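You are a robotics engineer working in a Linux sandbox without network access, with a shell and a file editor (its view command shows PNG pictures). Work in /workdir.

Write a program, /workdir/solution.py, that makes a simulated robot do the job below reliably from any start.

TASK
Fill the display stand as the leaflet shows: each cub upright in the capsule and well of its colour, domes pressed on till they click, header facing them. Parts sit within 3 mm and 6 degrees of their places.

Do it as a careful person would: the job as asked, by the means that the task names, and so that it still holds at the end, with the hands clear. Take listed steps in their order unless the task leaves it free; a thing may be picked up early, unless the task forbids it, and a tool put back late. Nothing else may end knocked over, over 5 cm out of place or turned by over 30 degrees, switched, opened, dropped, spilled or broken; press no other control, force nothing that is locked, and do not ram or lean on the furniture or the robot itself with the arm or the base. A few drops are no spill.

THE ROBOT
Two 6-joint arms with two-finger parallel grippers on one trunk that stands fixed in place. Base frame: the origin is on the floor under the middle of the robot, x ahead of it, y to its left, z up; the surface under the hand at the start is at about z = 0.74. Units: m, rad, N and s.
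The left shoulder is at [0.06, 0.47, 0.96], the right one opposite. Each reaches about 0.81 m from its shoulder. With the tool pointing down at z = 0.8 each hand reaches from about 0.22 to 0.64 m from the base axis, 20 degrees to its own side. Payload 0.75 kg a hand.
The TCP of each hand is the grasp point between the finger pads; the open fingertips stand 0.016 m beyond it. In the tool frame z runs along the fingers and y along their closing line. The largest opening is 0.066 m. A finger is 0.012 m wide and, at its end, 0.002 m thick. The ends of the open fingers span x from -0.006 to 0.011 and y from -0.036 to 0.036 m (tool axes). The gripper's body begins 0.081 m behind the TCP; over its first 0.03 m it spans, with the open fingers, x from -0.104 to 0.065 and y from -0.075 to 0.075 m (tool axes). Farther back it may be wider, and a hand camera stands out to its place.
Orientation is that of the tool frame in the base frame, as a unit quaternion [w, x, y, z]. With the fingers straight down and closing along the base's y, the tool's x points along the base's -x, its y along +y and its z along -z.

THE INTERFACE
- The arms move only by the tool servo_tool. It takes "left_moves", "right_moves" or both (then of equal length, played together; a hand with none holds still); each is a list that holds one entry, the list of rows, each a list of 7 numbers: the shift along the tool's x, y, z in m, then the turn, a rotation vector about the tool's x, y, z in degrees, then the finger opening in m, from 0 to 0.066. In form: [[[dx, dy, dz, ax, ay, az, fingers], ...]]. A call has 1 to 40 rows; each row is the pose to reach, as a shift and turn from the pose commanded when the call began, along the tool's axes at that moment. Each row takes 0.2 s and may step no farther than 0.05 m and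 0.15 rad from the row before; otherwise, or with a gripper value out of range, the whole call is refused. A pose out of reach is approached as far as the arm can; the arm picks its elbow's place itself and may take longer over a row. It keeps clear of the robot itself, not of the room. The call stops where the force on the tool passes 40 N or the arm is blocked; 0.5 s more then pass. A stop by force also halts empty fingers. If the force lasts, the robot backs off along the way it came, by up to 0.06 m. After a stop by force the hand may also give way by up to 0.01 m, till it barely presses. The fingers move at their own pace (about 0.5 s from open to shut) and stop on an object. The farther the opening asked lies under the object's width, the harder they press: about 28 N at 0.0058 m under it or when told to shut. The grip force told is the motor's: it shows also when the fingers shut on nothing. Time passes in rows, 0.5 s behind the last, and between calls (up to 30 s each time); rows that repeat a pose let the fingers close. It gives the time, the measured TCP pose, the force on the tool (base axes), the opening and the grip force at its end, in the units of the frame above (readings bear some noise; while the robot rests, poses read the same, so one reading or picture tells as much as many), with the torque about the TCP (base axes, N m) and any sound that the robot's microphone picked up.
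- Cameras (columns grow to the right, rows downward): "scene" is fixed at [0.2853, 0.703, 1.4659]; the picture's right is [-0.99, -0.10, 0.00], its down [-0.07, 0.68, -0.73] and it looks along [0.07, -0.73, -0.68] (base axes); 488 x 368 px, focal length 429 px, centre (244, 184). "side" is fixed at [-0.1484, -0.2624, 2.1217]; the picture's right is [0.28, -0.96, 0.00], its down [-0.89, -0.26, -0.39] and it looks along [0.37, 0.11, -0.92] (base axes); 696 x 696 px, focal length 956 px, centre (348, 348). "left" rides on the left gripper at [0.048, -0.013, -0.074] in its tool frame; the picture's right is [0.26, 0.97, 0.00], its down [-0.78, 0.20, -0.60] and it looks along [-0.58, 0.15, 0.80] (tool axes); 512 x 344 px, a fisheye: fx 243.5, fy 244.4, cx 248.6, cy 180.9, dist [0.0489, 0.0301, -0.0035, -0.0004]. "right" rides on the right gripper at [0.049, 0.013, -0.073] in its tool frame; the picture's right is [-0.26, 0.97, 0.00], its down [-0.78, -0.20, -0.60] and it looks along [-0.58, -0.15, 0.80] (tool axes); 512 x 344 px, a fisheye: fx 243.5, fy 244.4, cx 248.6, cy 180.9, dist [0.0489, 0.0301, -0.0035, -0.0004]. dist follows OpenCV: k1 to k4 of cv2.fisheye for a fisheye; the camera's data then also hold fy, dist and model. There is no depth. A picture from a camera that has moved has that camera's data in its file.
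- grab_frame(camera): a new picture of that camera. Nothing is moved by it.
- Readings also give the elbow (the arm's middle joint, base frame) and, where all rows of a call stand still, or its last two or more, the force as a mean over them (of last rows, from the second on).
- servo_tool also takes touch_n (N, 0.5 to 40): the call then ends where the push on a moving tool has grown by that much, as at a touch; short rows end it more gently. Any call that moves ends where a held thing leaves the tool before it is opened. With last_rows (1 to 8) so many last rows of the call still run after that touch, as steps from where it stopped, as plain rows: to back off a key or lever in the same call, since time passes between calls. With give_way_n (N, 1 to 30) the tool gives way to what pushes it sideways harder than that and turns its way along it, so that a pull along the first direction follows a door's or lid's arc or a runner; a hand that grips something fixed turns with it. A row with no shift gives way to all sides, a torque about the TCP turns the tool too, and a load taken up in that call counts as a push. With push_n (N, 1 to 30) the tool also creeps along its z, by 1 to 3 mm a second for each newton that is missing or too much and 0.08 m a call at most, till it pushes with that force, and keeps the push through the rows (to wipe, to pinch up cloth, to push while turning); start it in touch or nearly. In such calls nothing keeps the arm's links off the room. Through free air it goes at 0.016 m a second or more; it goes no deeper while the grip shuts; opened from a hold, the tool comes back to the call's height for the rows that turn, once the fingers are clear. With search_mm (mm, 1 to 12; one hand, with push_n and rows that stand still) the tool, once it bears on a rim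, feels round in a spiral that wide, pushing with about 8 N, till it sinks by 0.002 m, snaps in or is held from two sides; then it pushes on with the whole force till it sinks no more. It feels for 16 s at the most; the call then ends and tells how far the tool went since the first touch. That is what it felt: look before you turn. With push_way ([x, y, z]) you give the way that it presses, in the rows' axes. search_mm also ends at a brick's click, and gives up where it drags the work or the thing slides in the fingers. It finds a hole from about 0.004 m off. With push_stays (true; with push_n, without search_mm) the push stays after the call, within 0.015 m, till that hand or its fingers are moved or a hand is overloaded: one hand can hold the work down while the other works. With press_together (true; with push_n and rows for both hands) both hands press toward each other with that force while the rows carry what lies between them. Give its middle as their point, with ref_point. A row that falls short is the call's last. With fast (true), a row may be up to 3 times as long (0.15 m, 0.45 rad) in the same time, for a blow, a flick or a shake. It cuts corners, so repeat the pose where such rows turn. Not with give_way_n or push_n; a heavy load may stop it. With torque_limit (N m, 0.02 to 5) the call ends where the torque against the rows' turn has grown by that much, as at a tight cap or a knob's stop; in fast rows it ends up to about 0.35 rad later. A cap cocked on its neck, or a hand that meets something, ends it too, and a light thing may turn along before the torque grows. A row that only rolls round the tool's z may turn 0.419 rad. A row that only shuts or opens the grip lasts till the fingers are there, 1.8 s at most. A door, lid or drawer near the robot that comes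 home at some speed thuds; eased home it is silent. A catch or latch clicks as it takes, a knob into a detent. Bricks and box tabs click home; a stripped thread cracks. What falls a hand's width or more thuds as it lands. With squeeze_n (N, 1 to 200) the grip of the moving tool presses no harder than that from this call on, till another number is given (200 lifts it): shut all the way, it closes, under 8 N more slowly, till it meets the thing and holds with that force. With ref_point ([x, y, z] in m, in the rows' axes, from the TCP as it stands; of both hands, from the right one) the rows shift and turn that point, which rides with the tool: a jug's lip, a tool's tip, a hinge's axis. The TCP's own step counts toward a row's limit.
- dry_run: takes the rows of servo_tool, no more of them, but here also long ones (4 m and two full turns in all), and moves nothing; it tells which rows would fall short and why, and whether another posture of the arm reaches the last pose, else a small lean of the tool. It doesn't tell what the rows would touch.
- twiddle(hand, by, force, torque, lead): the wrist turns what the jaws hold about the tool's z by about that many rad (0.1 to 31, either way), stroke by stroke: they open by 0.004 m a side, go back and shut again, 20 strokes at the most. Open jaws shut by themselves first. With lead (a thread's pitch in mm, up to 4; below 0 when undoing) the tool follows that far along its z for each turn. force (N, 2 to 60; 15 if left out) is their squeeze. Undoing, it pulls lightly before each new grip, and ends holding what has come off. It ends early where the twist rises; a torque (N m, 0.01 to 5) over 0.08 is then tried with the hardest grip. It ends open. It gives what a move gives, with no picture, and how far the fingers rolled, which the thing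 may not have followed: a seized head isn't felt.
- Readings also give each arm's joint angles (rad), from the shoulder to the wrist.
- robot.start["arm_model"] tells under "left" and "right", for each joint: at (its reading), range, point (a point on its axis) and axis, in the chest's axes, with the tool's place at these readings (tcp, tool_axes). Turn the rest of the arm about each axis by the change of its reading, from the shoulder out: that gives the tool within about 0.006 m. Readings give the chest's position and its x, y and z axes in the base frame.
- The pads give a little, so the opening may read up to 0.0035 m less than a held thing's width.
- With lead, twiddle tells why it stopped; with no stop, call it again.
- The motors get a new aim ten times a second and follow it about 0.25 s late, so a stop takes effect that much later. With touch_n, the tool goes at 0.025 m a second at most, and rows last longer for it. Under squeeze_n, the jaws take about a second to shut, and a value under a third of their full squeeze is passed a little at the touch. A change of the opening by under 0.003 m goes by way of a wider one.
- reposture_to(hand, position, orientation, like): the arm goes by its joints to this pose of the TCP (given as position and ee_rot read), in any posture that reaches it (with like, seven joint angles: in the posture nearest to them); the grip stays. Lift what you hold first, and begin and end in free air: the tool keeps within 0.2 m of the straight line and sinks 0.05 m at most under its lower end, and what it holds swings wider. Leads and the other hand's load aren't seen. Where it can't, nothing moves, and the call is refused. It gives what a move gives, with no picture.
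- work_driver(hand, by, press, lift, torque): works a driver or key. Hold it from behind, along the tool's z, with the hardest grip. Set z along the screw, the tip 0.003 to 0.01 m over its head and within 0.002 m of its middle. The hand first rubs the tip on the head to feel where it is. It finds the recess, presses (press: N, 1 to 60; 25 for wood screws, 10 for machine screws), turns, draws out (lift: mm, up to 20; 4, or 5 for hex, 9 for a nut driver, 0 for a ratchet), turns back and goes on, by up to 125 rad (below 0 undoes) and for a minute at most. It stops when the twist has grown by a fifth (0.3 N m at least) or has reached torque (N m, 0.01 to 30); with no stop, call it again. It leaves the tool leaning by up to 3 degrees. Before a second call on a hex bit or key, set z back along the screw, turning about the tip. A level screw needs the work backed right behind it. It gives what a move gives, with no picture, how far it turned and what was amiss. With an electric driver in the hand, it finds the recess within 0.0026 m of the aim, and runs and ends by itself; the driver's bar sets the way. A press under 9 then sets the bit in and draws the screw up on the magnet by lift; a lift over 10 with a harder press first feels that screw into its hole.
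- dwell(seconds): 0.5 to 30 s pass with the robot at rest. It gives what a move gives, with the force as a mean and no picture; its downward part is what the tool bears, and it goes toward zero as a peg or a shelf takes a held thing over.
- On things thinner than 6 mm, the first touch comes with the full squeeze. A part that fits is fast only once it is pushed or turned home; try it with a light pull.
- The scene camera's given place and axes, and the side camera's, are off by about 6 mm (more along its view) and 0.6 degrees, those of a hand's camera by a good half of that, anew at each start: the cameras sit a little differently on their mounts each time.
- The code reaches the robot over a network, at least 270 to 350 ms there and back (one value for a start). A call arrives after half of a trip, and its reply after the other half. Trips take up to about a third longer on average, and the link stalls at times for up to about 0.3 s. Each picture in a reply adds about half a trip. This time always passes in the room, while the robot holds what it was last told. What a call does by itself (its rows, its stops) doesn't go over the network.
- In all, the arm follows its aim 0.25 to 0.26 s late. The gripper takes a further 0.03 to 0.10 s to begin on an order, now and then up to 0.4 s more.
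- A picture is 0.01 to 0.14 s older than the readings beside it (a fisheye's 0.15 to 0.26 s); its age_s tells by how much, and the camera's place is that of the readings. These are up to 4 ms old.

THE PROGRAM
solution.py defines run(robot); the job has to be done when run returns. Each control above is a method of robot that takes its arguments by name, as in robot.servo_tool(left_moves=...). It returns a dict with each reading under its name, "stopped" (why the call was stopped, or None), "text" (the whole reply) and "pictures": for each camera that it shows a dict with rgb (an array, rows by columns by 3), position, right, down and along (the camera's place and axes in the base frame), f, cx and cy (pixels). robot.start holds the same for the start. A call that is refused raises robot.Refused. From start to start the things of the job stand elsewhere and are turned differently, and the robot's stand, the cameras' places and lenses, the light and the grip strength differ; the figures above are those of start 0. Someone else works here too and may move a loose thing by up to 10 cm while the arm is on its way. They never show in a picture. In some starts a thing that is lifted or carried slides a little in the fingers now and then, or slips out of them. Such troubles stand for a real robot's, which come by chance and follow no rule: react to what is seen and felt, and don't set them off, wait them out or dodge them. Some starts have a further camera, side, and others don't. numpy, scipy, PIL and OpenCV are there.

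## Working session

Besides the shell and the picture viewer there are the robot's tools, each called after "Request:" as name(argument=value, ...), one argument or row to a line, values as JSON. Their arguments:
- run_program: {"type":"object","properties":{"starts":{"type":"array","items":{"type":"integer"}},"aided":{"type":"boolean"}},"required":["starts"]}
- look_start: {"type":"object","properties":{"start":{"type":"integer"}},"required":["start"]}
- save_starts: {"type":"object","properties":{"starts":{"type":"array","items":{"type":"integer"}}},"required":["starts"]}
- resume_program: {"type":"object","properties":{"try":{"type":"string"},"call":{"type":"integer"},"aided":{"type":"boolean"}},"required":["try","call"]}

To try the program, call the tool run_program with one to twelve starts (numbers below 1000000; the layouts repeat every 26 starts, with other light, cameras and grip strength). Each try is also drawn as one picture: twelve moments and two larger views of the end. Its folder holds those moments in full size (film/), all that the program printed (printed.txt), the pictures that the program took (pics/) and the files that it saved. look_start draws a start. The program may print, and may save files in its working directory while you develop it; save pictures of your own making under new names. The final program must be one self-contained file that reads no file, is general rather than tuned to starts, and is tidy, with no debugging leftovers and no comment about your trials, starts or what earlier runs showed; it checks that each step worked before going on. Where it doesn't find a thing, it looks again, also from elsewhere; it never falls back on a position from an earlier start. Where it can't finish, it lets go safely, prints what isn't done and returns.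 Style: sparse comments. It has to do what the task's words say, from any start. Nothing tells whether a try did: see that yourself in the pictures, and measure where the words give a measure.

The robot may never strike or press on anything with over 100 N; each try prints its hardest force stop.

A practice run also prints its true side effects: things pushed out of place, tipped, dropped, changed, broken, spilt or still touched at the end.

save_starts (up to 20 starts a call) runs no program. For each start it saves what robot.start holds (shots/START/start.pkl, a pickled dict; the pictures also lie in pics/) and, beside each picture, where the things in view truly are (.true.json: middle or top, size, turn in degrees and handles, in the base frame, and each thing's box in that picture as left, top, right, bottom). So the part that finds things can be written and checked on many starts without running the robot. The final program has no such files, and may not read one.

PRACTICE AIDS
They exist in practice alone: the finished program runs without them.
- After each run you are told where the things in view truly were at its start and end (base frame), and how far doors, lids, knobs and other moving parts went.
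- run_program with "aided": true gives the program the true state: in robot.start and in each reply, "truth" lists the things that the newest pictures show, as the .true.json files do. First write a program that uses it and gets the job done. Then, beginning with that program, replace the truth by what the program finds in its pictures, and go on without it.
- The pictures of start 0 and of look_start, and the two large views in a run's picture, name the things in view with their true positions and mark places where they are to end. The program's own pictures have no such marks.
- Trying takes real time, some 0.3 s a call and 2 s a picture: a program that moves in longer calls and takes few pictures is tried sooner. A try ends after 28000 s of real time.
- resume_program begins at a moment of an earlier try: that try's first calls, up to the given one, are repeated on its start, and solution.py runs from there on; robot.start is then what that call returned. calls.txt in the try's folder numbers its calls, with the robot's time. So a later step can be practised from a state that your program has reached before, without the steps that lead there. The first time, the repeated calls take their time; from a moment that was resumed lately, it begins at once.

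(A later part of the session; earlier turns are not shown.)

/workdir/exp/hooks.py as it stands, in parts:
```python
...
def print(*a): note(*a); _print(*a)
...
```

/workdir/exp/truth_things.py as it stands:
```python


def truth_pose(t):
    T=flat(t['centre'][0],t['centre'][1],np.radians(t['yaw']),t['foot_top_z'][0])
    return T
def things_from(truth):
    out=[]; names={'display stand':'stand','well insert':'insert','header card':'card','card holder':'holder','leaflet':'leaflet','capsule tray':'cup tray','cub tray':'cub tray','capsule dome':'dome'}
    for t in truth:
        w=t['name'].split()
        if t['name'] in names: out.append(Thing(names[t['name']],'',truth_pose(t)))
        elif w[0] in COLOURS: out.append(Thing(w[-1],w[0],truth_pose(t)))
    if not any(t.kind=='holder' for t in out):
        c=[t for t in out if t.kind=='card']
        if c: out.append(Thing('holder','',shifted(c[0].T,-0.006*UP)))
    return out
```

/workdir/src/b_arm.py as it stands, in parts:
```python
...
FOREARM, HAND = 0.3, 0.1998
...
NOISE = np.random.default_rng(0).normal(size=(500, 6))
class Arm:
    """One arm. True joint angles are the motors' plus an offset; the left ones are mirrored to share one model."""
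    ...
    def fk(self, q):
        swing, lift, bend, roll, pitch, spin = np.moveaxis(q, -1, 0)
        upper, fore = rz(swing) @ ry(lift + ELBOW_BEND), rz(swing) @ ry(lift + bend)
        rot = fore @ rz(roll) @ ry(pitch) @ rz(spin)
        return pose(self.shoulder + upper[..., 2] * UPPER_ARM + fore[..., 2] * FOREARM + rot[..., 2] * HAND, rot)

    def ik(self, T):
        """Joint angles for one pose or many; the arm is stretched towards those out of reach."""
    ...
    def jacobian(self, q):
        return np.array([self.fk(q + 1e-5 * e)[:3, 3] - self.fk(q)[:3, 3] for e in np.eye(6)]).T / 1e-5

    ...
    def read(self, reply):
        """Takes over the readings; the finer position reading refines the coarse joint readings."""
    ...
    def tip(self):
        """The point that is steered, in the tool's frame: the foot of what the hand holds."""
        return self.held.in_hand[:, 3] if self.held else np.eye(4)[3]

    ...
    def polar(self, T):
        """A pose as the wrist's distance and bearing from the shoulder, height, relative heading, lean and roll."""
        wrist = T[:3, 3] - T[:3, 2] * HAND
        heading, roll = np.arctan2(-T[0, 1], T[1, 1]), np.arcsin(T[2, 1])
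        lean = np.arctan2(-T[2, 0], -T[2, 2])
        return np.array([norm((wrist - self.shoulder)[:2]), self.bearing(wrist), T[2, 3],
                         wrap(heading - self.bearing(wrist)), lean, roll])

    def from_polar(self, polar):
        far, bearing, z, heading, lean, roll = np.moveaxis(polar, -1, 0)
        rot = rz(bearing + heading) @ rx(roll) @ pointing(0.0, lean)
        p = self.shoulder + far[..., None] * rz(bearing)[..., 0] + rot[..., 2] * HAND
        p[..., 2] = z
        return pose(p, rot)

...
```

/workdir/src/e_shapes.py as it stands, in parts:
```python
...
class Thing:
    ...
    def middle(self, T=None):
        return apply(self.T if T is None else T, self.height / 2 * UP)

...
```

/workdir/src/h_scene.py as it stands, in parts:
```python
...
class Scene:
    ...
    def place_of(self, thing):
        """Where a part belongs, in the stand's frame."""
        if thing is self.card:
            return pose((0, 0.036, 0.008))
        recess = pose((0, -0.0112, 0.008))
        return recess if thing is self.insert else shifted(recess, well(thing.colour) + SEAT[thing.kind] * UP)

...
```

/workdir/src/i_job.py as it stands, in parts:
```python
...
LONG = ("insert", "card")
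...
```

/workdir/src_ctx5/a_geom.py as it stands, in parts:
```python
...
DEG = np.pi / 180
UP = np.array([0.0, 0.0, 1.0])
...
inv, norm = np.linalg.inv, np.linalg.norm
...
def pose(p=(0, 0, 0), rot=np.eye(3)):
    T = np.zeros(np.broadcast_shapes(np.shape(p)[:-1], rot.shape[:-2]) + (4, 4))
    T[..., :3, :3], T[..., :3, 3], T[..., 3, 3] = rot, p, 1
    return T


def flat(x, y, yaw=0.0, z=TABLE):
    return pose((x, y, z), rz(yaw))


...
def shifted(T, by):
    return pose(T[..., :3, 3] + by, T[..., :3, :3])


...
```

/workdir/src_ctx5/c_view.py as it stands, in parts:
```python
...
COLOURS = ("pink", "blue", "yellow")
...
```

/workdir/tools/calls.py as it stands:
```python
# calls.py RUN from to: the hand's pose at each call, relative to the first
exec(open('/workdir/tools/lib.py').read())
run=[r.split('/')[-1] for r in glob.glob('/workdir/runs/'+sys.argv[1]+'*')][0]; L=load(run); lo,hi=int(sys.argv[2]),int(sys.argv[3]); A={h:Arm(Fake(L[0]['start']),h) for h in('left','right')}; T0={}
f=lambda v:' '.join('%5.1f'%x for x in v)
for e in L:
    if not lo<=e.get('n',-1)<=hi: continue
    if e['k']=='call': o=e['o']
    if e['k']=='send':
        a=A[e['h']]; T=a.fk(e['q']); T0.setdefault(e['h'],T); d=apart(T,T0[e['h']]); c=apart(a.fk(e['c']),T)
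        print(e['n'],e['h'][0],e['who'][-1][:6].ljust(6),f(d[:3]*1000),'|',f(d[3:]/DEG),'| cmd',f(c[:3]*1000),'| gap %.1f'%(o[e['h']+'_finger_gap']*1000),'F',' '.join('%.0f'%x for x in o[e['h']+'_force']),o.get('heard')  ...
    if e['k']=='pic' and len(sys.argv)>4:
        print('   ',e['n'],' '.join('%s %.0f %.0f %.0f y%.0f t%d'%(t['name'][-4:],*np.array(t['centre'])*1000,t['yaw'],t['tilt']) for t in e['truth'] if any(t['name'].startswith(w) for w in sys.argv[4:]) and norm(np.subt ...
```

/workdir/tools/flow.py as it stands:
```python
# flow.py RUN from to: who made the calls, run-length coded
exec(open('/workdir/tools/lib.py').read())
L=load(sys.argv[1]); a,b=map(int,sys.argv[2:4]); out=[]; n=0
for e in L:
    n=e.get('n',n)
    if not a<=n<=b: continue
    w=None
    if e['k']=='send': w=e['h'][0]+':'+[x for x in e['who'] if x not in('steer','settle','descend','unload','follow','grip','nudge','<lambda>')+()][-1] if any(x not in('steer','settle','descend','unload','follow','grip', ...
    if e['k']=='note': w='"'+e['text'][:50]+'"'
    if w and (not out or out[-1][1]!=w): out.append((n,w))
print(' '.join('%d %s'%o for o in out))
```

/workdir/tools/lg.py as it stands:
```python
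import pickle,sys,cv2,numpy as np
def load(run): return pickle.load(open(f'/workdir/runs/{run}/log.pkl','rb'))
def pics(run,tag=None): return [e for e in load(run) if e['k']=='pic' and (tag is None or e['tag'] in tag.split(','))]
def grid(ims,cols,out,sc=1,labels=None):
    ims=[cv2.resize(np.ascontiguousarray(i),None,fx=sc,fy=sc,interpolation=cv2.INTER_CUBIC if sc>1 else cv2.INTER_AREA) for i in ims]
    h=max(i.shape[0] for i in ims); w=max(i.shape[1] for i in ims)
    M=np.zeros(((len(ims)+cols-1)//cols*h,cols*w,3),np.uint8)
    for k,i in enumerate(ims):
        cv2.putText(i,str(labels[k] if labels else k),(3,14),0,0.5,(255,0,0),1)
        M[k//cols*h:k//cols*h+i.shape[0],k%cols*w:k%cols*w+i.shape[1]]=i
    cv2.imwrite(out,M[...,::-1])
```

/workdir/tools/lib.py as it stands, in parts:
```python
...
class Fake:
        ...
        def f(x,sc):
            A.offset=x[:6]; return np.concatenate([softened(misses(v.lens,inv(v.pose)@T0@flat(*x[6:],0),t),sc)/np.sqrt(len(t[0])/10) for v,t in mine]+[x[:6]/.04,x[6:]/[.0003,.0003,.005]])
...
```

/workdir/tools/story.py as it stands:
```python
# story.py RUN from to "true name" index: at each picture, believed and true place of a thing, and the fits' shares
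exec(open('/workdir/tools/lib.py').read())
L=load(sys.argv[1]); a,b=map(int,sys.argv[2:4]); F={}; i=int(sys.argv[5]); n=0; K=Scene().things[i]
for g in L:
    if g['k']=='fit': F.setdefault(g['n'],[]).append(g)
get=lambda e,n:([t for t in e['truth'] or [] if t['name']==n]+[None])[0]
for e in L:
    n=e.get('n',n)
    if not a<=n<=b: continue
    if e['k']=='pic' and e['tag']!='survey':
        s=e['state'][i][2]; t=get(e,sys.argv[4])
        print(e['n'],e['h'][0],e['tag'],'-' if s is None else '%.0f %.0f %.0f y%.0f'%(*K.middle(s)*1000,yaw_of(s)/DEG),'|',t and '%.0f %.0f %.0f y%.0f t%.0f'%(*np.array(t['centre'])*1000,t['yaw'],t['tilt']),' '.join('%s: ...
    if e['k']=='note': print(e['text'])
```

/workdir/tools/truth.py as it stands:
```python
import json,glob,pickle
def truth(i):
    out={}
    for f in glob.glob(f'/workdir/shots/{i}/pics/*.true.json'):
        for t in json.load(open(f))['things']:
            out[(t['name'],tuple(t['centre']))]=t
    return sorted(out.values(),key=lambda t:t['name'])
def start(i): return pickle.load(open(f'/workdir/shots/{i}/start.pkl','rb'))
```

```bash
cd /workdir && tail -qn1 runs/029*/printed.txt; nproc; free -m; df -h /workdir | tail -1; cat src/f_find.py | sed -n 1,130p
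```

```text
calls 625 cpu 315 t 1555.3 MB 530
calls 549 cpu 209 t 1210.0 MB 374
calls 6855 cpu 5648 t 21482.0 MB 2334
calls 696 cpu 265 t 1504.1 MB 394
calls 832 cpu 341 t 1800.0 MB 433
calls 118 cpu 127 t 354.6 MB 512
2
               total        used        free      shared  buff/cache   available
Mem:            3987         315        3377          13         520        3671
Swap:              0           0           0
/dev/vda        252G  7.4G   74G  10% /


# ---------------------------------------------------------------- finding things

CELL, MARGIN = 0.003, 90
CELLS = np.stack(np.meshgrid(np.arange(0.14, 0.9, CELL), np.arange(-0.66, 0.72, CELL), indexing="ij"), -1)


def spot(image, z, inner, outer, contrast, x=0):
    """Tests that an image laid out at height z is stronger at an inner point than at an outer one, all in mm."""
    return [(image, z, contrast, inner * way + (x, 0), outer * way + (x, 0)) for way in around(12)[:, :2]]


def border(image, z, half, inner, outer, contrast):
    """The same tests along a rectangle's sides, at two distances outside it."""
    tests = []
    for axis, side in itertools.product((0, 1), (-1, 1)):
        out, along = side * np.eye(2)[axis], np.eye(2)[1 - axis]
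        for s in np.linspace(-1, 1, 6) * (half[1 - axis] - 24):
            tests.append((image, z, contrast, *(s * along + (half[axis] + d) * out for d in (inner, outer))))
    return tests


def strip(image, z, half, inner, outer, contrast):
    """The same tests across a line along x, and past its ends."""
    return ([(image, z, contrast, (x, inner), (x, outer)) for x in np.linspace(8 - half, half - 8, 12)]
            + [(image, z, contrast, (s * (half - d), inner), (s * (half + d), inner)) for s in (-1, 1) for d in (6, 12, 20)])


def patterns(thing):
    """The ways in which a thing shows from above: tests, the turns to try them at, its pose among them, and a weight."""
    colour = thing.colour
    tests, turns = {
        "stand": (border("green", 10, (110, 44), -12, 12, 0.8), range(0, 180, 4)),
        "insert": ([test for k, name in enumerate(COLOURS) for test in spot(name, 8, 3, 42, 0.25, 68 * (k - 1))]
                   + border("light", 14, (102, 27), -6, 12, 0.15), range(0, 360, 5)),
        "cup": (spot(colour, 16, 18, 33, 0.7), [0]),
        "cub": (spot(colour, 24, 6, 21, 0.7) + spot("purple", 34, 0, 15, 0.5), [0]),
        "dome": (spot("glass", 16, 16, 33, 0.06), [0]),
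        "cup tray": (border("dark", 6, (100, 135), -18, 12, 0.25) + border("light", 14, (100, 135), -5, -15, 0.15)
                     + border("dark", 6, (100, 135), 0, 12, 0.15), range(0, 180, 2)),
        "cub tray": (border("light", 4, (95, 55), -24, -9, 0.25) + border("light", 8, (95, 55), 12, 0, 0.15),
                     range(0, 180, 3)),
        "card": (strip("green", 28, 100, 0, -21, 0.7) + strip("yellow", 100, 100, 0, 24, 0.5)
                 + strip("dark", 16, 60, -12, -39, 0.3), range(-180, 1, 2)),
        "leaflet": (strip("light", 2, 210, -87, -102, 0.06) + strip("glass", 2, 210, -87, -105, -0.05), range(-130, -49)),
    }[thing.kind]
    ways = [(tests, turns, pose(0.006 * UP * (thing.kind == "card")), 1)]
    if thing.kind == "cub":
        ways.append((spot(colour, 14, 4, 24, 0.7) + spot("purple", 16, 0, 15, 0.5, 12), range(0, 360, 30),
                     pose((-HEAD[2], 0, 0.011), ry(90 * DEG)), 0.75))
    return ways


class Chart:
    """The table from above, as the mean of several pictures laid out at a given height."""

    def __init__(self, views):
        self.views = views

    @functools.lru_cache(1)
    def layout(self, z):
        points, laid = np.dstack([CELLS, np.full(CELLS.shape[:2], TABLE + z / 1000)]), []
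        for view in self.views:
            uv, far = view.project(points), norm(points - view.pose[:3, 3], axis=-1)
            laid.append((uv.astype(np.float32), (view.clear(uv) * (0.3 / np.maximum(far, 0.3)) ** 4).astype(np.float32)))
        return laid

    @functools.lru_cache(16)
    def level(self, name, z):
        total, weights = 0, 1e-9
        for view, (uv, weight) in zip(self.views, self.layout(z)):
            image = np.minimum(4 * view.image(name), 1) if name in HUES else view.image(name)
            total, weights = total + weight * sample(image, uv), weights + weight
        usual = np.median((total / weights)[weights > 0.02])
        level = cv2.GaussianBlur((total + 0.005 * usual) / (weights + 0.005), (0, 0), 0.7)
        return np.pad(level.astype(np.float32), MARGIN, "edge")

    def scores(self, tests, yaw):
        total = 0
        for name, z, contrast, *points in tests:
            inner, outer = (self.level(name, z)[i:, j:][:CELLS.shape[0], :CELLS.shape[1]] for i, j in
                            MARGIN + np.round(points @ rz(-yaw)[:2, :2] / 1000 / CELL).astype(int))
            total += np.clip((inner - outer) / contrast, -1, 1)
        return total / len(tests)

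    def match(self, thing, allowed):
        """The score and pose of a thing's best match in the allowed cells."""
        found = []
        for tests, turns, T, weight in patterns(thing):
            scores = np.array([self.scores(tests, yaw * DEG) for yaw in turns])
            best = np.where(allowed, cv2.GaussianBlur(scores.max(0), (0, 0), 1), -1)
            i, j = np.unravel_index(best.argmax(), best.shape)
            found.append((weight * best[i, j], flat(*CELLS[i, j], turns[scores[:, i, j].argmax()] * DEG) @ T))
        return max(found, key=lambda item: item[0])


def in_view(view, thing):
    """The share of a thing that lies in a picture, clear of the fingers."""
    return view.clear(view.project(apply(thing.T, thing.underside()))).mean()


def sight(view, shape, T, span=0.036, reaches=(7, 5, 3, 2)):
    """Fits a large shape to a picture whose own place is in doubt."""
    T = search(view, shape, turned(T, np.array([-110, 0, 110]) * span), span)[0]
    return fit([view], [shape], [T], [prior((50, 50, 20), (6, 6, 12))], reaches)[0]


def calibrate(arms, views, landmarks):
    """Sets the joint offsets so that the landmarks lie still on the table in all pictures."""
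    def residuals(x, scale):
        for arm, offset in zip(arms, x[:12].reshape(2, 6)):
            arm.offset = offset
        for thing, T, move in zip(landmarks, first, x[12:].reshape(-1, 3)):
            thing.T = T @ flat(*move, 0)
        return np.concatenate([softened(misses(view.lens, inv(view.pose) @ thing.T, t), scale) / np.sqrt(len(t[0]) / 10)
                               for view, thing, t in sightings] + [x[:12] / 0.03, x[12:]])

    for span, reaches in ((0.036, (7, 5, 3, 2)), (0.009, (3, 2))):
        sightings, first = [], [thing.T for thing in landmarks]
        for view, thing in itertools.product(views, landmarks):
            if in_view(view, thing) > 0.5:
                _, share, traced = sight(view, thing.edges, thing.T, span, reaches)
                if share > 0.5 and len(traced[0]) > 80:
                    sightings.append((view, thing, traced))
        x = np.r_[arms[0].offset, arms[1].offset, np.zeros(3 * len(landmarks))]
        for scale in (30, 1):
            x = x + solve(lambda d: residuals(x + d, scale), len(x), 30)
        residuals(x, 1)
    return sightings
```

```bash
cd /workdir && cat tools/mock.py tools/mock_more.py tools/mk.sh
```

```text
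# mock.py layouts...: runs the job on a perfect kinematic robot with true poses in place of pictures
exec(open('/workdir/tools/lib.py').read())
exec(open('/workdir/exp/truth_things.py').read())
import time,traceback,os,copy
def note(*a): pass
class Refused(Exception): pass
def full_truth(i):
    T=truth(i); names={t['name'] for t in T}
    for f in glob.glob('/workdir/runs/*_start*/log.pkl'):
        r=f.split('/')[-2]
        if int(r[:3])>=12 and int(r.split('start')[1])%26==i%26 and not {'leaflet','cub tray','capsule tray'}<=names:
            for t in alltruth(r):
                if t['name'] not in names: T.append(t); names.add(t['name'])
    return T
class Mock:
    Refused=Refused
    def __init__(s,i):
        s.start=start(i); s.arms={h:Arm(s,h) for h in('left','right')}; s.gap={h:OPEN for h in s.arms}; s.held={h:None for h in s.arms}; s.n=0; s.rows=0; s.worst={}
        f='/workdir/v/truth%d.pkl'%i
        if not os.path.exists(f): pickle.dump(full_truth(i),open(f,'wb'))
        s.tt=pickle.load(open(f,'rb')); s.world=things_from(s.tt)
        for t in s.world:
            if t.kind=='cub' and [u for u in s.tt if u['name']==str(t)][0]['tilt']>45: t.T=t.resting(rz(yaw_of(t.T))@rx(-83*DEG),TABLE)
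    def grab_frame(s,camera): s.n+=1; return {'pictures':{camera:None}}
    def servo_tool(s,**k):
        s.n+=1; text=''; heard=None
        for h,a in s.arms.items():
            if h+'_moves' not in k: continue
            rows=np.array(k[h+'_moves'][0]); T0=a.command; s.rows+=len(rows)
            d=np.diff(np.r_[np.zeros((1,7)),rows],axis=0)
            assert len(rows)<=40 and norm(d[:,:3],axis=1).max()<=.05 and norm(d[:,3:6],axis=1).max()<=8.6
            for r in rows:
                a.command=T0@twist(np.r_[r[:3],r[3:6]*DEG]); a.motor=a.ik(a.command)
                if norm((a.fk(a.motor)-a.command)[:3,3])>.004: text='out of reach'
                (os.environ.get('SL') and a.slack(a.command)<-.1 and print('slack',h,[f.name for f in traceback.extract_stack()][-7:-2],a.motor.round(1))); s.worst['slack']=min(s.worst.get('slack',9),float(a.slack(a.command)))
                if s.held[h]: s.held[h][0].T=a.command@s.held[h][1]
            if text: a.command=a.fk(a.motor)
            o=rows[-1,6]
            if s.held[h] and o>s.gap[h]:
                t=s.held[h][0]; s.held[h]=None; t.T=shifted(t.T,(0.003 if t.lowest(t.T)>TABLE+.002 else TABLE-t.lowest(t.T))*UP)
            if not s.held[h]:
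                s.gap[h]=o
                for t in s.world:
                    if t.kind in PINCH and o==0:
                        p=apply(inv(t.T)@a.command,(0.003,0,0.012))-PINCH[t.kind][0]*UP
                        if t.kind in('card','insert'): p[0]=max(abs(p[0])-.1,0)
                        if norm(p)<.008: s.held={k:None if v and v[0] is t else v for k,v in s.held.items()}; s.held[h]=(t,squared(inv(a.command)@t.T) if t.kind=='card' else inv(a.command)@t.T); s.gap[h]=PINCH[t.kind][2]-.001; break
            if s.held[h] and s.held[h][0].kind=='dome' and any(c.kind=='cup' and norm((c.T-s.held[h][0].T)[:3,3])<.018 for c in s.world): heard='snap'
        o={'stopped':None,'text':text,'heard':heard}
        for h,a in s.arms.items():
            o.update({h+'_joint angles':np.insert(a.motor*a.mirror,2,0),h+'_position':a.fk(a.motor)[:3,3],h+'_finger_gap':s.gap[h],h+'_force':[0,0,0]})
        return o
    def true(s,th):
        same=[t for t in s.world if t.kind==th.kind and t.colour in('',th.colour)]
        if th.T is None:
            same=[t for t in same if not any(o.kind==th.kind and o.T is not None and norm((o.T-t.T)[:2,3])<.01 for o in s.job.scene.things)]
            return same[0] if same else None
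        return min(same,key=lambda t:norm((t.T-th.T)[:3,3]))
class DummyView:
    def __init__(s,p,arm=None,white=None): s.white=None; s.arm=arm; s.pose=arm.tcp@arm.mount
View=DummyView; find_mount=lambda *a:None; calibrate=lambda *a:None; Chart=lambda v:v
Arm.band=property(lambda s:np.full(6,1e-5))
Arm.command_for=lambda s,w,rot:pose(s.command[:3]@s.tip-rot@s.tip[:3]+w,rot)
def find(s,chart,things,near=None):
    for t in things: t.T=None
    for t in things:
        w=R.true(t); t.T=None if w is None else w.T.copy()
Scene.error_of=lambda s,t,v:np.zeros(4)
Scene.see_against_display=lambda s,t,v,w:(setattr(t,'T',R.true(t).T.copy()),True)[1]
def measure(s,things,views,weights,poses=None,span=0):
    T=R.true(things[0]).T.copy()
    if things[0].kind in ROUND: T=pose(T[:3,3],things[0].T[:3,:3])
    if things[0].mounted: T=things[0].T
    return T,0.9
Scene.find=find; Scene.measure=measure
_init=Job.__init__
def init(s,r): r.job=s; _init(s,r)
Job.__init__=init
_nl=Planner.next_leg
def nl(s,t,*a):
    leg=_nl(s,t,*a); R.legs.append('%s%s%s%.0f'%(t.colour[:1],t.kind[:3],leg.arm.side[0].upper(),leg.cost)); R.__dict__.setdefault('notes',[]).extend(['%.0f/%.0f'%(np.degrees(np.arctan2(-leg.hold[2,0],-leg.hold[2,2])),np.degrees(np.arcsin(abs(leg.hold[0,1]))))]*(t.kind=='cub'))
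    if leg.cost>10 and os.environ.get('WHY'):
        pick,place=(s.ends(t,T,s.blocks(t,T)) for T in (t.T,a[0])); H=t.T@leg.hold; bl=s.blocks(t,t.T)
        near=sorted((room_beside(t.middle(),o.blocks()).min(),str(o)) for o in s.things if o is not t and o.T is not None)[:2]
        print('  %s at %s pick %.0f place %.0f | lean %.0f slack %.2f strain %.0f fing %.0f body %.0f'%(t,t.middle().round(3),pick.min(),place.min(),np.degrees(np.arctan2(-leg.hold[2,0],-leg.hold[2,2])),leg.arm.slack(shifted(H,.054*UP)),straining(leg.arm,shifted(H,.054*UP)),crowding(H[None],fingers(PINCH[t.kind][3]),bl)[0],crowding(H[None],BODY,bl)[0]),' '.join('%s %.0f'%(n,d*1000) for d,n in near))
    return leg
Planner.next_leg=nl
if os.path.exists('/workdir/tools/mock_more.py'): exec(open('/workdir/tools/mock_more.py').read())
for i in [int(a) for a in sys.argv[1:]]:
    R=Mock(i); R.legs=[]; t=time.time()
    try: (globals().get('run') or work)(R)
    except Exception: print('\n'.join(l for l in traceback.format_exc().split('\n') if not l.startswith('    '))[-300:])
    print(i,'n',R.n,'slack %.2f'%R.worst['slack'],' '.join(l for l in R.legs if not l[-1] in '0123' or l[-2].isdigit()),'legs',len(R.legs),'%.0fs'%(time.time()-t),*R.__dict__.get('notes',[]))
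_push=Job.push
def push(s,arm,thing,shift):
    w=R.true(thing); _push(s,arm,thing,shift); w.T=shifted(w.T,shift); R.legs.append('push%s%.0f9'%(arm.side[0],1000*norm(shift)))
Job.push=push
_take=Job.take
def take(s,arm,thing):
    _take(s,arm,thing)
    if not s.gripping(arm): print('miss',thing,R.true(thing).T[:3,3],thing.T[:3,3],arm.tcp[:3,3],arm.gap,R.held[arm.side] and str(R.held[arm.side][0]))
Job.take=take
_rel=Job.release
def rel(s,arm,*a):
    t=arm.held; w=R.held[arm.side][0]; _rel(s,arm,*a)
    if os.environ.get('REL'): print('rel',t,arm.side,t.T[:3,3],w,w.T[:3,3],R.held[arm.side] and str(R.held[arm.side][0]))
Job.release=rel
_ho=Job.hand_over
def ho(s,g): R.legs.append('pass%s99'%g.side[0]); _ho(s,g)
Job.hand_over=ho
#!/bin/bash
# mk.sh layouts: mock on two cores
export OMP_NUM_THREADS=1; cd /workdir; a=(); b=(); k=0
for i in "$@"; do if ((k++%2)); then b+=($i); else a+=($i); fi; done
python3 tools/mock.py "${a[@]}" > v/o1.txt 2>&1 & python3 tools/mock.py "${b[@]}" > v/o2.txt 2>&1; wait; cat v/o1.txt v/o2.txt | grep -v '^done$' | uniq -c | cut -c6-260
```

```bash
cd /workdir && export OMP_NUM_THREADS=1 && ls shots/17 shots/17/pics; python - <<'E'
exec(open('/workdir/tools/lib.py').read())
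st=start(17); ims=[cv2.resize(st['pictures'][k]['rgb'],None,fx=2,fy=2,interpolation=cv2.INTER_CUBIC) for k in ('scene',)]
cv2.imwrite('v/a.png',ims[0][...,::-1])
for t in truth(17): print(t['name'],t['centre'],t['yaw'])
E
```

```text
shots/17:
pics
start.pkl

shots/17/pics:
000_left.json
000_left.png
000_left.true.json
000_right.json
000_right.png
000_right.true.json
000_scene.json
000_scene.png
000_scene.true.json
000_side.json
000_side.png
000_side.true.json
blue capsule cup [0.532, -0.24, 0.751] -172.0
blue cub [0.476, 0.282, 0.758] -2.0
capsule dome [0.619, -0.249, 0.755] -118.0
capsule dome [0.393, -0.536, 0.755] 156.0
capsule dome [0.456, -0.438, 0.759] -5.0
capsule tray [0.49, -0.4, 0.748] -90.0
card holder [0.661, 0.146, 0.752] -92.0
cub tray [0.47, 0.15, 0.748] -90.0
display stand [0.499, -0.078, 0.759] 102.0
header card [0.663, 0.146, 0.801] -92.0
leaflet [0.782, -0.225, 0.873] -94.0
pink capsule cup [0.331, -0.413, 0.751] -24.0
pink cub [0.734, 0.187, 0.758] -180.0
well insert [0.358, -0.113, 0.747] 107.0
yellow capsule cup [0.525, -0.428, 0.755] 87.0
yellow cub [0.575, 0.069, 0.758] -13.0
```

View /workdir/v/a.png

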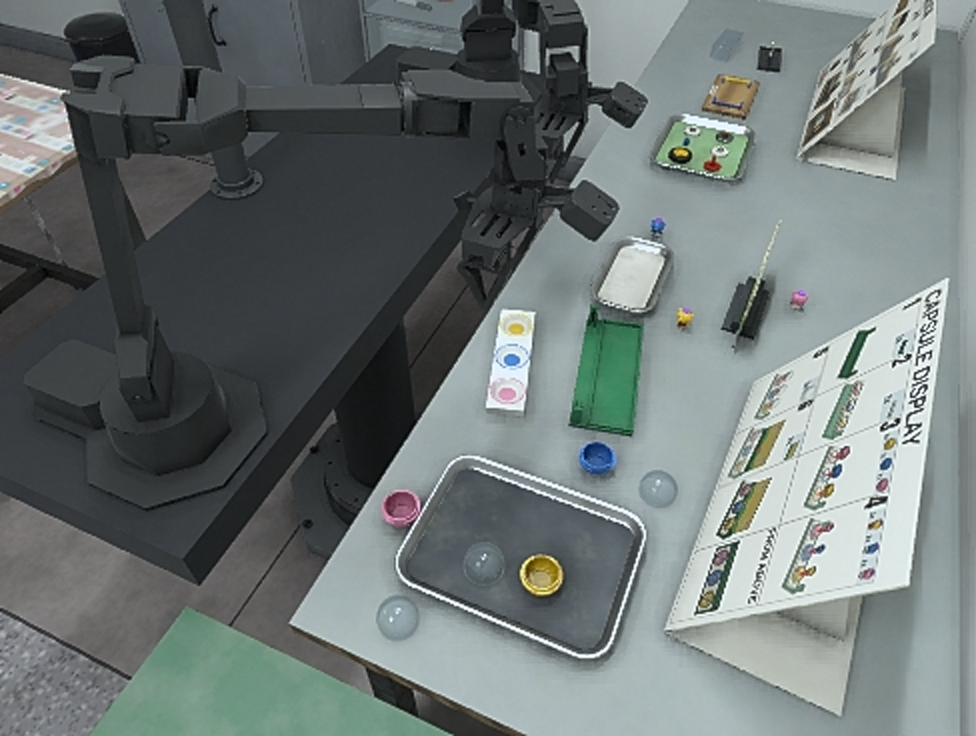

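```bash
cd /workdir && export OMP_NUM_THREADS=1 && python - <<'E'
exec(open('/workdir/tools/lib.py').read())
for r in ['029_start0','029_start13','029_start20','029_start22']:
    L=load(r); n=0; tr_={}
    print(r)
    for e in L:
        n=e.get('n',n)
        if e['k']=='pic':
            for t in e['truth'] or []: tr_[t['name']]=t
        if e['k']=='note' and ('dome' in e['text'] or 'cub' in e['text']):
            c=[w for w in COLOURS if w in e['text']][0]; t=tr_[c+' cub']; cup=tr_[c+' capsule cup']
            print('  ',n,e['text'],'| true turn %d tilt %d off %.1f'%((t['yaw']-tr_['display stand']['yaw']+180)%360-180,t['tilt'],1000*norm(np.subtract(t['centre'],cup['centre'])[:2])))
E
```

```text
029_start0
   211 placed pink cub [ 1.2 -0.4  1.4 -0.1] | true turn 0 tilt 0 off 0.0
   293 placed blue cub [0.6 1.7 0.4 0. ] | true turn 0 tilt 0 off 1.0
   380 placed yellow cub [0.5 0.7 0.5 2. ] | true turn 1 tilt 0 off 1.4
   413 capsule pink dome [ 0.8 -0.1  2.4 -1. ] | true turn 0 tilt 1 off 1.4
   417 placed pink dome [1.  0.9 2.3 1.5] | true turn 0 tilt 0 off 1.0
   446 capsule blue dome [ 0.9  3.   0.4 -5.1] | true turn -6 tilt 0 off 1.0
   449 capsule blue dome [0.9 2.7 1.  1.1] | true turn 0 tilt 1 off 1.4
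   453 placed blue dome [1.  3.2 0.1 0. ] | true turn -1 tilt 0 off 1.0
   479 capsule yellow dome [0.4 5.7 1.2 1.1] | true turn 1 tilt 3 off 1.0
   483 placed yellow dome [0.4 3.7 0.6 1.2] | true turn 1 tilt 0 off 2.0
029_start13
   262 placed pink cub [ 0.1 -0.8  1.1  1.4] | true turn 1 tilt 0 off 2.0
   305 placed blue cub [ 0.4  0.7  1.1 -1.1] | true turn 0 tilt 0 off 1.0
   336 placed yellow cub [0.8 1.1 1.4 0.3] | true turn 1 tilt 0 off 1.4
   378 capsule pink dome [ 0.3 -0.2  2.7  2.4] | true turn 2 tilt 2 off 2.0
   382 placed pink dome [0.1 0.9 0.4 2.7] | true turn 2 tilt 0 off 1.0
   408 capsule blue dome [0.3 2.5 0.4 0.1] | true turn 0 tilt 1 off 2.0
   412 placed blue dome [0.3 2.3 0.5 0.4] | true turn 0 tilt 0 off 2.0
   448 capsule yellow dome [0.9 3.  2.  0.1] | true turn 0 tilt 1 off 1.0
   452 placed yellow dome [ 0.9  3.   0.3 -0. ] | true turn -1 tilt 0 off 1.0
029_start20
   230 placed pink cub [ 0.4 -0.1  1.3 -1.5] | true turn -1 tilt 0 off 1.0
   279 placed blue cub [ 0.5  0.5  0.4 -0.2] | true turn 0 tilt 0 off 1.4
   341 placed yellow cub [ 0.4  0.3  0.5 -1.2] | true turn 0 tilt 0 off 1.0
   372 capsule pink dome [ 0.9 -0.6  3.4 -4.8] | true turn -5 tilt 0 off 1.0
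   375 capsule pink dome [ 0.6 -0.5  1.4  0. ] | true turn 0 tilt 0 off 2.0
   379 placed pink dome [0.3 0.  0.9 1.5] | true turn 0 tilt 0 off 1.0
   416 capsule blue dome None | true turn 2 tilt 26 off 8.0
   420 placed blue dome [1.5 2.3 1.3 5.2] | true turn 5 tilt 0 off 0.0
   458 capsule yellow dome None | true turn -5 tilt 26 off 7.1
   462 placed yellow dome [ 1.1  2.3  1.2 -3.1] | true turn -2 tilt 0 off 1.0
029_start22
   254 placed pink cub [ 1.  -0.6  1.1 -2.6] | true turn -3 tilt 0 off 1.0
   287 placed blue cub [ 1.3  0.9  1.2 -7.9] | true turn -8 tilt 0 off 0.0
   349 placed yellow cub [1.1 0.  1.1 6.7] | true turn 4 tilt 0 off 1.0
   377 capsule pink dome [ 1.3  0.3  1.9 -3. ] | true turn -2 tilt 0 off 0.0
   381 capsule pink dome [1.2 0.5 1.  1. ] | true turn 1 tilt 0 off 0.0
   385 placed pink dome [1.  1.1 2.  0.8] | true turn 1 tilt 0 off 1.0
   423 capsule blue dome [ 1.1  2.   2.  -2.9] | true turn -3 tilt 1 off 0.0
   426 capsule blue dome [ 1.1  2.   2.8 -0.7] | true turn 0 tilt 1 off 0.0
   430 placed blue dome [ 1.2  1.8  1.5 -0.3] | true turn 0 tilt 0 off 0.0
   512 capsule yellow dome [0.6 1.3 4.  5.7] | true turn 6 tilt 2 off 1.4
   515 capsule yellow dome [0.6 1.3 3.7 0.1] | true turn 1 tilt 2 off 1.0
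   519 placed yellow dome [0.6 1.9 2.1 0.7] | true turn 1 tilt 0 off 1.0
```

```bash
cd /workdir && export OMP_NUM_THREADS=1 && python tools/calls.py 029_start20 402 421 blue "capsule dome" | cut -c1-170;  python tools/flow.py 029_start22 430 520 | cut -c1-1500
```

```text
402 r steer    0.0   0.0   0.0 |   0.0   0.0   0.0 | cmd   0.2   0.2   0.3 | gap 47.7 F -12 -12 2  
    403  cup 460 -19 765 y109 t0  cub 459 -18 776 y-85 t0 dome 460 -19 797 y114 t1
404 r steer   -0.6  -0.7  -2.6 |  -0.0   0.0  -0.1 | cmd  -2.0  -1.0   3.7 | gap 47.7 F 8 8 0  
405 r steer   -1.0  -1.2  -3.1 |  -0.1   0.1  -0.1 | cmd  -2.3  -0.7   5.5 | gap 47.7 F 9 10 -1  
    406  cup 460 -19 765 y109 t0  cub 459 -18 776 y-85 t0 dome 459 -20 794 y114 t1
407 r steer   -2.1  -2.5  -7.2 |  -0.1   0.2  -0.2 | cmd  -1.6  -1.0   6.6 | gap 47.7 F 9 10 -1  
    408  cup 458 -21 767 y113 t2  cub 450 -21 778 y-84 t27 dome 458 -21 790 y114 t0
409 r steer   -3.4  -4.1  -5.7 |  -0.4   0.5  -0.2 | cmd   0.6   0.5  12.7 | gap 47.7 F 4 7 -4  
410 r steer   -3.7  -4.5  -5.7 |   0.0   0.0  -0.1 | cmd  -1.5  -2.0   7.2 | gap 47.7 F 12 15 -2  
    411  cup 457 -22 768 y114 t5  cub 449 -23 779 y-83 t29 dome 456 -23 792 y114 t1
412 r steer   -1.9  -0.6 -10.7 |   2.2  -1.6  -0.3 | cmd -10.7  -6.0 -17.8 | gap 47.9 F 7 7 11 snap 
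413 r unload  -1.8  -0.6 -10.3 |   2.3  -1.6  -0.3 | cmd  -4.0  -1.3  -1.1 | gap 47.9 F 6 6 3  
    414  cup 459 -19 765 y114 t2  cub 451 -19 776 y-83 t26 dome 458 -19 787 y114 t2
415 r unload  -1.9  -0.7 -10.2 |   2.2  -1.5  -0.3 | cmd  -3.8  -1.2  -0.8 | gap 47.9 F -1 -1 3  
    416  cup 459 -19 766 y114 t2  cub 451 -19 776 y-83 t26 dome 458 -19 787 y114 t2
417 r grip    -2.6  -1.2 -10.6 |   2.0  -1.4  -0.3 | cmd  -3.1  -0.7  -0.4 | gap 64.0 F -1 -1 1  
418 r steer   -4.5  -3.8  -3.9 |   0.5  -0.0  -0.2 | cmd   1.1   5.3  18.3 | gap 64.0 F 0 -1 -6  
419 r steer   -2.5   0.8  36.6 |   2.6  -1.4  -0.2 | cmd   0.8  -0.5  13.4 | gap 64.0 F 13 14 -3  
    420 dome 459 -19 787 y114 t0
430 "placed blue dome [ 1.2  1.8  1.5 -0.3]" 433 r:travel 435 r:pick 441 r:take 442 r:rise 446 r:travel 448 r:set_down 451 r:release 452 r:rise 454 r:travel 455 l:travel 457 l:pick 461 l:take 462 l:rise 465 l:travel 467 l:put_in 500 l:lower 502 l:put_in 509 l:lower 511 l:put_in 512 "capsule yellow dome [0.6 1.3 4.  5.7]" 513 l:turn_capsule 515 "capsule yellow dome [0.6 1.3 3.7 0.1]" 516 l:release 517 l:rise 519 "placed yellow dome [0.6 1.9 2.1 0.7]"
```

```bash
cd /workdir && export OMP_NUM_THREADS=1 && cp -r src src_ctx6 && cat > /tmp/cf.py <<'E'
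exec(open('/workdir/tools/lib.py').read())
import time
A=Arm(Fake(start(20)),'right'); rng=np.random.default_rng(1)
def new(self,wanted,rot,info=False):
    half=self.band/2
    gaps = np.array([1 - self.play, -1 - self.play])[:, None] * half
    upper, lower = gaps + NOISE[:32].reshape(2, 16, 6) * (0.2 * np.abs(gaps) + 0.03 * DEG)
    command = pose(self.command[:3] @ self.tip - rot @ self.tip[:3], rot)
    aim, here = self.ik(self.command), self.fk(self.motor)
    def costs(shifts):
        step = (self.ik(shifted(command, shifts)) - aim)[:, None]
        moved = np.maximum(step - upper, 0) + np.minimum(step - lower, 0)
        reached = (self.fk(self.motor + moved) - here)[..., :3, :] @ self.tip
        return ((reached - wanted) ** 2 @ (1, 1, 0.4)).mean(1) + 0.002 * ((shifts - wanted) ** 2).sum(1)
    def refine(shift,spreads):
        for spread in spreads:
            shifts = shift + spread * NOISE[:, :3] * (np.arange(len(NOISE)) > 0)[:, None]; c=costs(shifts); shift=shifts[c.argmin()]
        return c.min(),shift
    old=refine(wanted,(0.006, 0.002, 0.0007, 0.0002))
    move=self.ik(shifted(here,wanted))-self.motor
    cross=self.jacobian(self.motor)[:,:3]*0
    slack=(np.sign(move)-self.play)*half
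    w=lambda q:(self.fk(q)@pose(-HAND*UP))[:3,3]
    s0=wanted+w(aim+slack)-w(aim)
    nw=refine(s0,(0.004,0.0015,0.0005,0.0002))
    best=min([refine(wanted+rng.normal(size=3)*0.012,(0.006,0.003,0.001,0.0003)) for _ in range(6)],key=lambda r:r[0])
    return old,nw,best
for far in (0.35,0.45,0.52,0.57):
  for wz in (-0.003,-0.012):
    R=[]
    for k in range(15):
        T=A.from_polar(np.array([far,0.8,0.79,0,0.1,0])); A.motor=A.ik(T); A.play=rng.choice([-1,1,0.3],6).astype(float); A.command=A.fk(A.motor+A.play*A.band/2)
        R.append([np.sqrt(r[0])*1000 for r in new(A,np.r_[rng.normal(size=2)*0.0007,wz],A.command[:3,:3])])
    R=np.array(R); print(far,wz,'old',R[:,0].mean().round(2),R[:,0].max().round(1),'new',R[:,1].mean().round(2),'both',R[:,:2].min(1).mean().round(2),'best',R.min(1).mean().round(2))
E
python /tmp/cf.py
```

```text
0.35 -0.003 old 0.86 1.6 new 0.84 both 0.84 best 0.84
0.35 -0.012 old 0.98 1.6 new 0.99 both 0.98 best 0.98
0.45 -0.003 old 0.87 1.5 new 0.88 both 0.87 best 0.86
0.45 -0.012 old 1.26 2.0 new 1.26 both 1.26 best 1.26
0.52 -0.003 old 0.89 1.3 new 0.93 both 0.88 best 0.88
0.52 -0.012 old 1.14 1.9 new 1.12 both 1.11 best 1.1
0.57 -0.003 old 0.77 1.7 new 0.81 both 0.75 best 0.75
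0.57 -0.012 old 0.91 1.4 new 0.93 both 0.89 best 0.89
```

```bash
cd /workdir && export OMP_NUM_THREADS=1 && cat > tools/joints.py <<'E'
# joints.py RUN from to: per call, the change of command, the change of the joints and command minus joints (deg)
exec(open('/workdir/tools/lib.py').read())
L=load(sys.argv[1]); lo,hi=map(int,sys.argv[2:4]); last={}; f=lambda v:' '.join('%5.2f'%x for x in v/DEG); A={h:Arm(Fake(L[0]['start']),h) for h in('left','right')}
for e in L:
    if e['k']=='send':
        if lo<=e['n']<=hi: print(e['n'],e['who'][-1][:6].ljust(6),'dc',f((e['c']-last[e['h']])[[0,1,2,4]]),'| dq',f((e['q']-e['q0'])[[0,1,2,4]]),'| c-q',f((e['c']-e['q'])[[0,1,2,4]]),'far %.3f'%A[e['h']].polar(A[e['h']].fk(e['q']))[0])
        last[e['h']]=e['c']
E
python tools/joints.py 029_start20 394 415; python tools/joints.py 029_start22 601 620
```

```text
394 steer  dc  0.33  0.24  3.03 -3.48 | dq  0.43  0.32  2.24 -3.52 | c-q  0.17 -0.26  1.12 -0.50 far 0.550
396 steer  dc -0.08  0.94  1.15 -2.05 | dq  0.02  0.87  0.83 -1.91 | c-q  0.07 -0.19  1.44 -0.64 far 0.549
398 steer  dc -0.01  0.61 -0.35 -0.26 | dq  0.00  0.62  0.07 -0.20 | c-q  0.06 -0.19  1.02 -0.70 far 0.550
399 steer  dc -0.01 -0.10  0.28 -0.18 | dq  0.01  0.02  0.03 -0.21 | c-q  0.05 -0.31  1.27 -0.67 far 0.550
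401 steer  dc -0.55  0.34 -1.58  1.30 | dq -0.20  0.09 -0.53  1.00 | c-q -0.30 -0.06  0.22 -0.37 far 0.551
402 steer  dc  0.06  0.25 -0.73  0.47 | dq -0.03  0.32 -0.82  0.51 | c-q -0.21 -0.14  0.32 -0.41 far 0.552
404 steer  dc  0.07 -0.86  1.51 -0.66 | dq  0.01  0.03  0.46 -0.46 | c-q -0.15 -1.03  1.37 -0.61 far 0.551
405 steer  dc  0.04 -0.25  0.21  0.03 | dq -0.01 -0.02  0.12  0.01 | c-q -0.10 -1.25  1.46 -0.59 far 0.551
407 steer  dc -0.09 -0.06  0.75 -0.67 | dq -0.03 -0.03  0.90 -0.87 | c-q -0.17 -1.29  1.30 -0.39 far 0.550
409 steer  dc -0.07 -0.55 -0.50  1.05 | dq -0.03 -0.22  0.05  0.72 | c-q -0.21 -1.61  0.76 -0.06 far 0.549
410 steer  dc -0.03 -0.36  1.85 -1.47 | dq  0.01 -0.59  1.27 -1.36 | c-q -0.25 -1.39  1.34 -0.18 far 0.546
412 steer  dc  0.56  1.82  2.68 -4.53 | dq  0.06 -0.39  2.36 -4.65 | c-q  0.24  0.83  1.67 -0.06 far 0.541
413 unload dc -0.26 -1.26 -0.70 -0.05 | dq -0.03 -0.04  0.00  0.01 | c-q  0.02 -0.39  0.97 -0.12 far 0.541
415 unload dc -0.03 -0.04  0.00  0.01 | dq -0.00 -0.00 -0.03  0.09 | c-q -0.01 -0.43  1.00 -0.20 far 0.541
601 steer  dc -0.00  2.41 -3.30  3.79 | dq  0.04  1.10 -2.61  3.75 | c-q  0.29  0.24 -0.40 -0.33 far 0.465
602 steer  dc  0.04  0.09  0.31 -0.37 | dq  0.01  0.13 -0.00 -0.11 | c-q  0.32  0.19 -0.09 -0.58 far 0.466
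603 steer  dc  0.01 -0.06  0.25 -0.18 | dq  0.01  0.03 -0.03 -0.08 | c-q  0.32  0.10  0.19 -0.68 far 0.466
606 steer  dc  0.00  0.14  0.14 -0.27 | dq  0.03  0.13  0.03 -0.33 | c-q  0.30  0.11  0.31 -0.62 far 0.466
607 steer  dc  0.02  0.11  0.03 -0.13 | dq  0.02  0.06 -0.01 -0.06 | c-q  0.29  0.16  0.35 -0.69 far 0.466
610 steer  dc  0.27  1.69  0.82 -2.31 | dq  0.17  1.44  0.38 -2.54 | c-q  0.40  0.41  0.79 -0.47 far 0.467
611 unload dc -0.32 -0.99 -0.82 -0.15 | dq  0.13  0.01 -0.01 -0.12 | c-q -0.06 -0.58 -0.02 -0.49 far 0.467
612 steer  dc -0.13 -0.60  1.92 -1.27 | dq  0.00 -0.07  1.35 -1.47 | c-q -0.19 -1.11  0.56 -0.30 far 0.463
613 unload dc  0.26  0.53 -0.58 -0.32 | dq -0.01 -0.02  0.03 -0.27 | c-q  0.08 -0.55 -0.06 -0.34 far 0.463
616 steer  dc  0.10  0.22  1.83 -1.78 | dq  0.08 -0.03  1.40 -1.88 | c-q  0.10 -0.30  0.38 -0.24 far 0.458
617 unload dc -0.02 -0.25 -0.44 -0.10 | dq  0.06 -0.01  0.01  0.01 | c-q  0.02 -0.54 -0.07 -0.36 far 0.458
618 steer  dc -0.71 -0.10 -0.15 -0.06 | dq -0.24 -0.02 -0.01 -0.18 | c-q -0.45 -0.62 -0.21 -0.24 far 0.458
619 unload dc  0.53  0.07  0.15 -0.11 | dq  0.05 -0.01  0.02 -0.09 | c-q  0.04 -0.54 -0.08 -0.25 far 0.458
```

```bash
cd /workdir && export OMP_NUM_THREADS=1 && cat > tools/gapz.py <<'E'
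# gapz.py RUNS: held part against its place when lining up: believed minus true (mm), last picture before lowering
exec(open('/workdir/tools/lib.py').read())
S=Scene(); NAME={'cup':'%s capsule cup','cub':'%s cub','dome':'%scapsule dome','insert':'%swell insert','card':'%sheader card'}
for run in sys.argv[1:]:
    L=load(run); P=[e for e in L if e['k']=='pic']; rows={}; F={}
    for g in L:
        if g['k']=='fit': F.setdefault(g['n'],[]).append(g)
    for e,nx in zip(P,P[1:]):
        if e['tag']!='see_both' or e['held'] is None or not e['truth']: continue
        th=S.things[e['held']]
        if th.kind in LONG: continue
        fs=F.get(e['n'],[]); h=[g for g in fs if g['who']=='see_held']; st=nx['state'][0][2]
        if not h: continue
        T=max(h,key=lambda g:g['share'])['T']; b=th.middle(T)-th.middle(st@S.place_of(th))
        ts=[t for t in e['truth'] if t['name']==NAME[th.kind]%(th.colour if th.kind!='dome' else '')]; s=[t for t in e['truth'] if t['name']=='display stand']
        if not ts or not s: continue
        t=min(ts,key=lambda t:norm(t['centre']-th.middle(T))); tr_=t['centre']-th.middle(flat(*s[0]['centre'][:2],s[0]['yaw']*DEG)@S.place_of(th))
        if tr_[2]<0.025: rows.setdefault(str(th),[]).append((b-tr_)*1000)
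    print(run,' | '.join('%s %.1f(%.1f)'%(k[0]+k.split()[1][:3],np.mean(v,0)[2],np.std(v,0)[2]) for k,v in rows.items()))
E
python tools/gapz.py 029_start0 029_start13 029_start20 029_start22 028_start0 028_start20 028_start22 028_start25 028_start7 028_start9; python tools/story.py 029_start20 392 420 "display stand" 0
```

```text
029_start0 pcup -0.7(0.2) | bcup -1.4(0.2) | ycup -1.0(0.3) | pcub 0.1(0.2) | bcub 3.4(0.8) | ycub 1.6(2.2) | pdom 1.3(1.9) | bdom 1.5(1.9) | ydom 0.1(1.8)
029_start13 pcup -0.4(0.0) | bcup -0.5(0.1) | ycup -0.4(0.2) | pcub -0.0(0.4) | bcub 1.2(0.4) | ycub 2.5(0.2) | pdom -0.6(0.7) | bdom 0.6(0.2) | ydom 3.2(1.2)
029_start20 pcup -0.3(0.2) | bcup -0.2(0.2) | ycup -1.1(0.3) | pcub 0.1(0.4) | bcub 1.3(0.3) | ycub 1.6(0.4) | pdom 1.7(1.0) | bdom 2.3(2.2) | ydom 0.0(1.1)
029_start22 pcup -1.1(0.3) | bcup -0.7(0.5) | ycup -0.1(0.3) | pcub -0.3(0.4) | bcub 2.0(0.2) | ycub 2.5(0.5) | pdom -0.5(0.8) | bdom 1.0(0.6) | ydom 1.5(1.5)
028_start0 pcup -0.7(0.4) | bcup -0.9(0.4) | ycup -0.8(0.3) | pcub 0.3(0.2) | bcub -2.3(0.7)
028_start20 pcup -0.9(0.1) | bcup -0.3(0.5) | ycup -0.7(0.4) | pcub 0.5(0.4) | bcub -0.5(0.1) | ycub 1.3(0.8) | pdom 0.0(1.4) | bdom 0.8(1.4) | ydom -3.5(4.9)
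028_start22 pcup -0.8(0.2) | bcup -0.2(0.4) | ycup 0.1(0.3) | pcub 0.2(0.3) | bcub -1.0(0.8)
028_start25 pcup -0.8(0.2) | bcup -0.6(0.4) | ycup -0.7(0.4) | pcub 1.7(0.2)
028_start7 pcup -0.6(0.4) | bcup -0.5(0.3) | ycup -0.1(0.4) | pcub 0.6(0.3) | bcub 0.7(0.4) | ycub -2.0(0.4) | pdom 0.5(0.1) | bdom 3.8(0.3) | ydom 2.2(1.4)
028_start9 pcup -0.1(0.7) | bcup -0.6(0.3) | ycup -0.6(0.4) | pcub 0.5(0.4) | bcub -0.2(0.7) | ycub -1.2(0.9) | pdom 0.2(0.5) | bdom -2.3(0.3) | ydom 0.0(0.5)
393 r see_both 476 -22 762 y-86 | 471 -18 759 y-85 t0 dom:0.48 dom:0.36 sta:0.76 cup:0.78
395 r see_both 476 -21 763 y-86 | 471 -18 759 y-85 t0 dom:0.39 dom:0.40 sta:0.77 cup:0.74
397 r see_both 476 -22 762 y-86 | 471 -18 759 y-85 t0 dom:0.50 dom:0.49 sta:0.77 cup:0.73
400 r see_both 476 -22 762 y-86 | 471 -18 759 y-85 t0 dom:0.61 sta:0.73 cup:0.66
403 r see_both 476 -22 762 y-86 | 471 -18 759 y-85 t0 dom:0.48 dom:0.46 sta:0.73 cup:0.71
406 r see_both 476 -22 763 y-86 | 471 -18 759 y-85 t0 dom:0.42 dom:0.46 sta:0.74 cup:0.70
408 r see_both 476 -22 763 y-86 | 471 -18 759 y-85 t0 dom:0.47 dom:0.54 sta:0.55 cup:0.49
411 r see_both 474 -24 763 y-86 | 471 -18 759 y-85 t0 dom:0.51 sta:0.59 cup:0.26
414 r see_both 475 -23 762 y-87 | 471 -18 759 y-85 t0 dom:0.58 sta:0.64 cup:0.48
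416 r check 475 -22 763 y-86 | 471 -18 759 y-85 t0 sta:0.66 cup:0.47 cub:0.14
capsule blue dome None
420 r check 475 -22 763 y-86 | 471 -18 759 y-85 t0 sta:0.78 cup:0.78 cub:0.90
placed blue dome [1.5 2.3 1.3 5.2]
```

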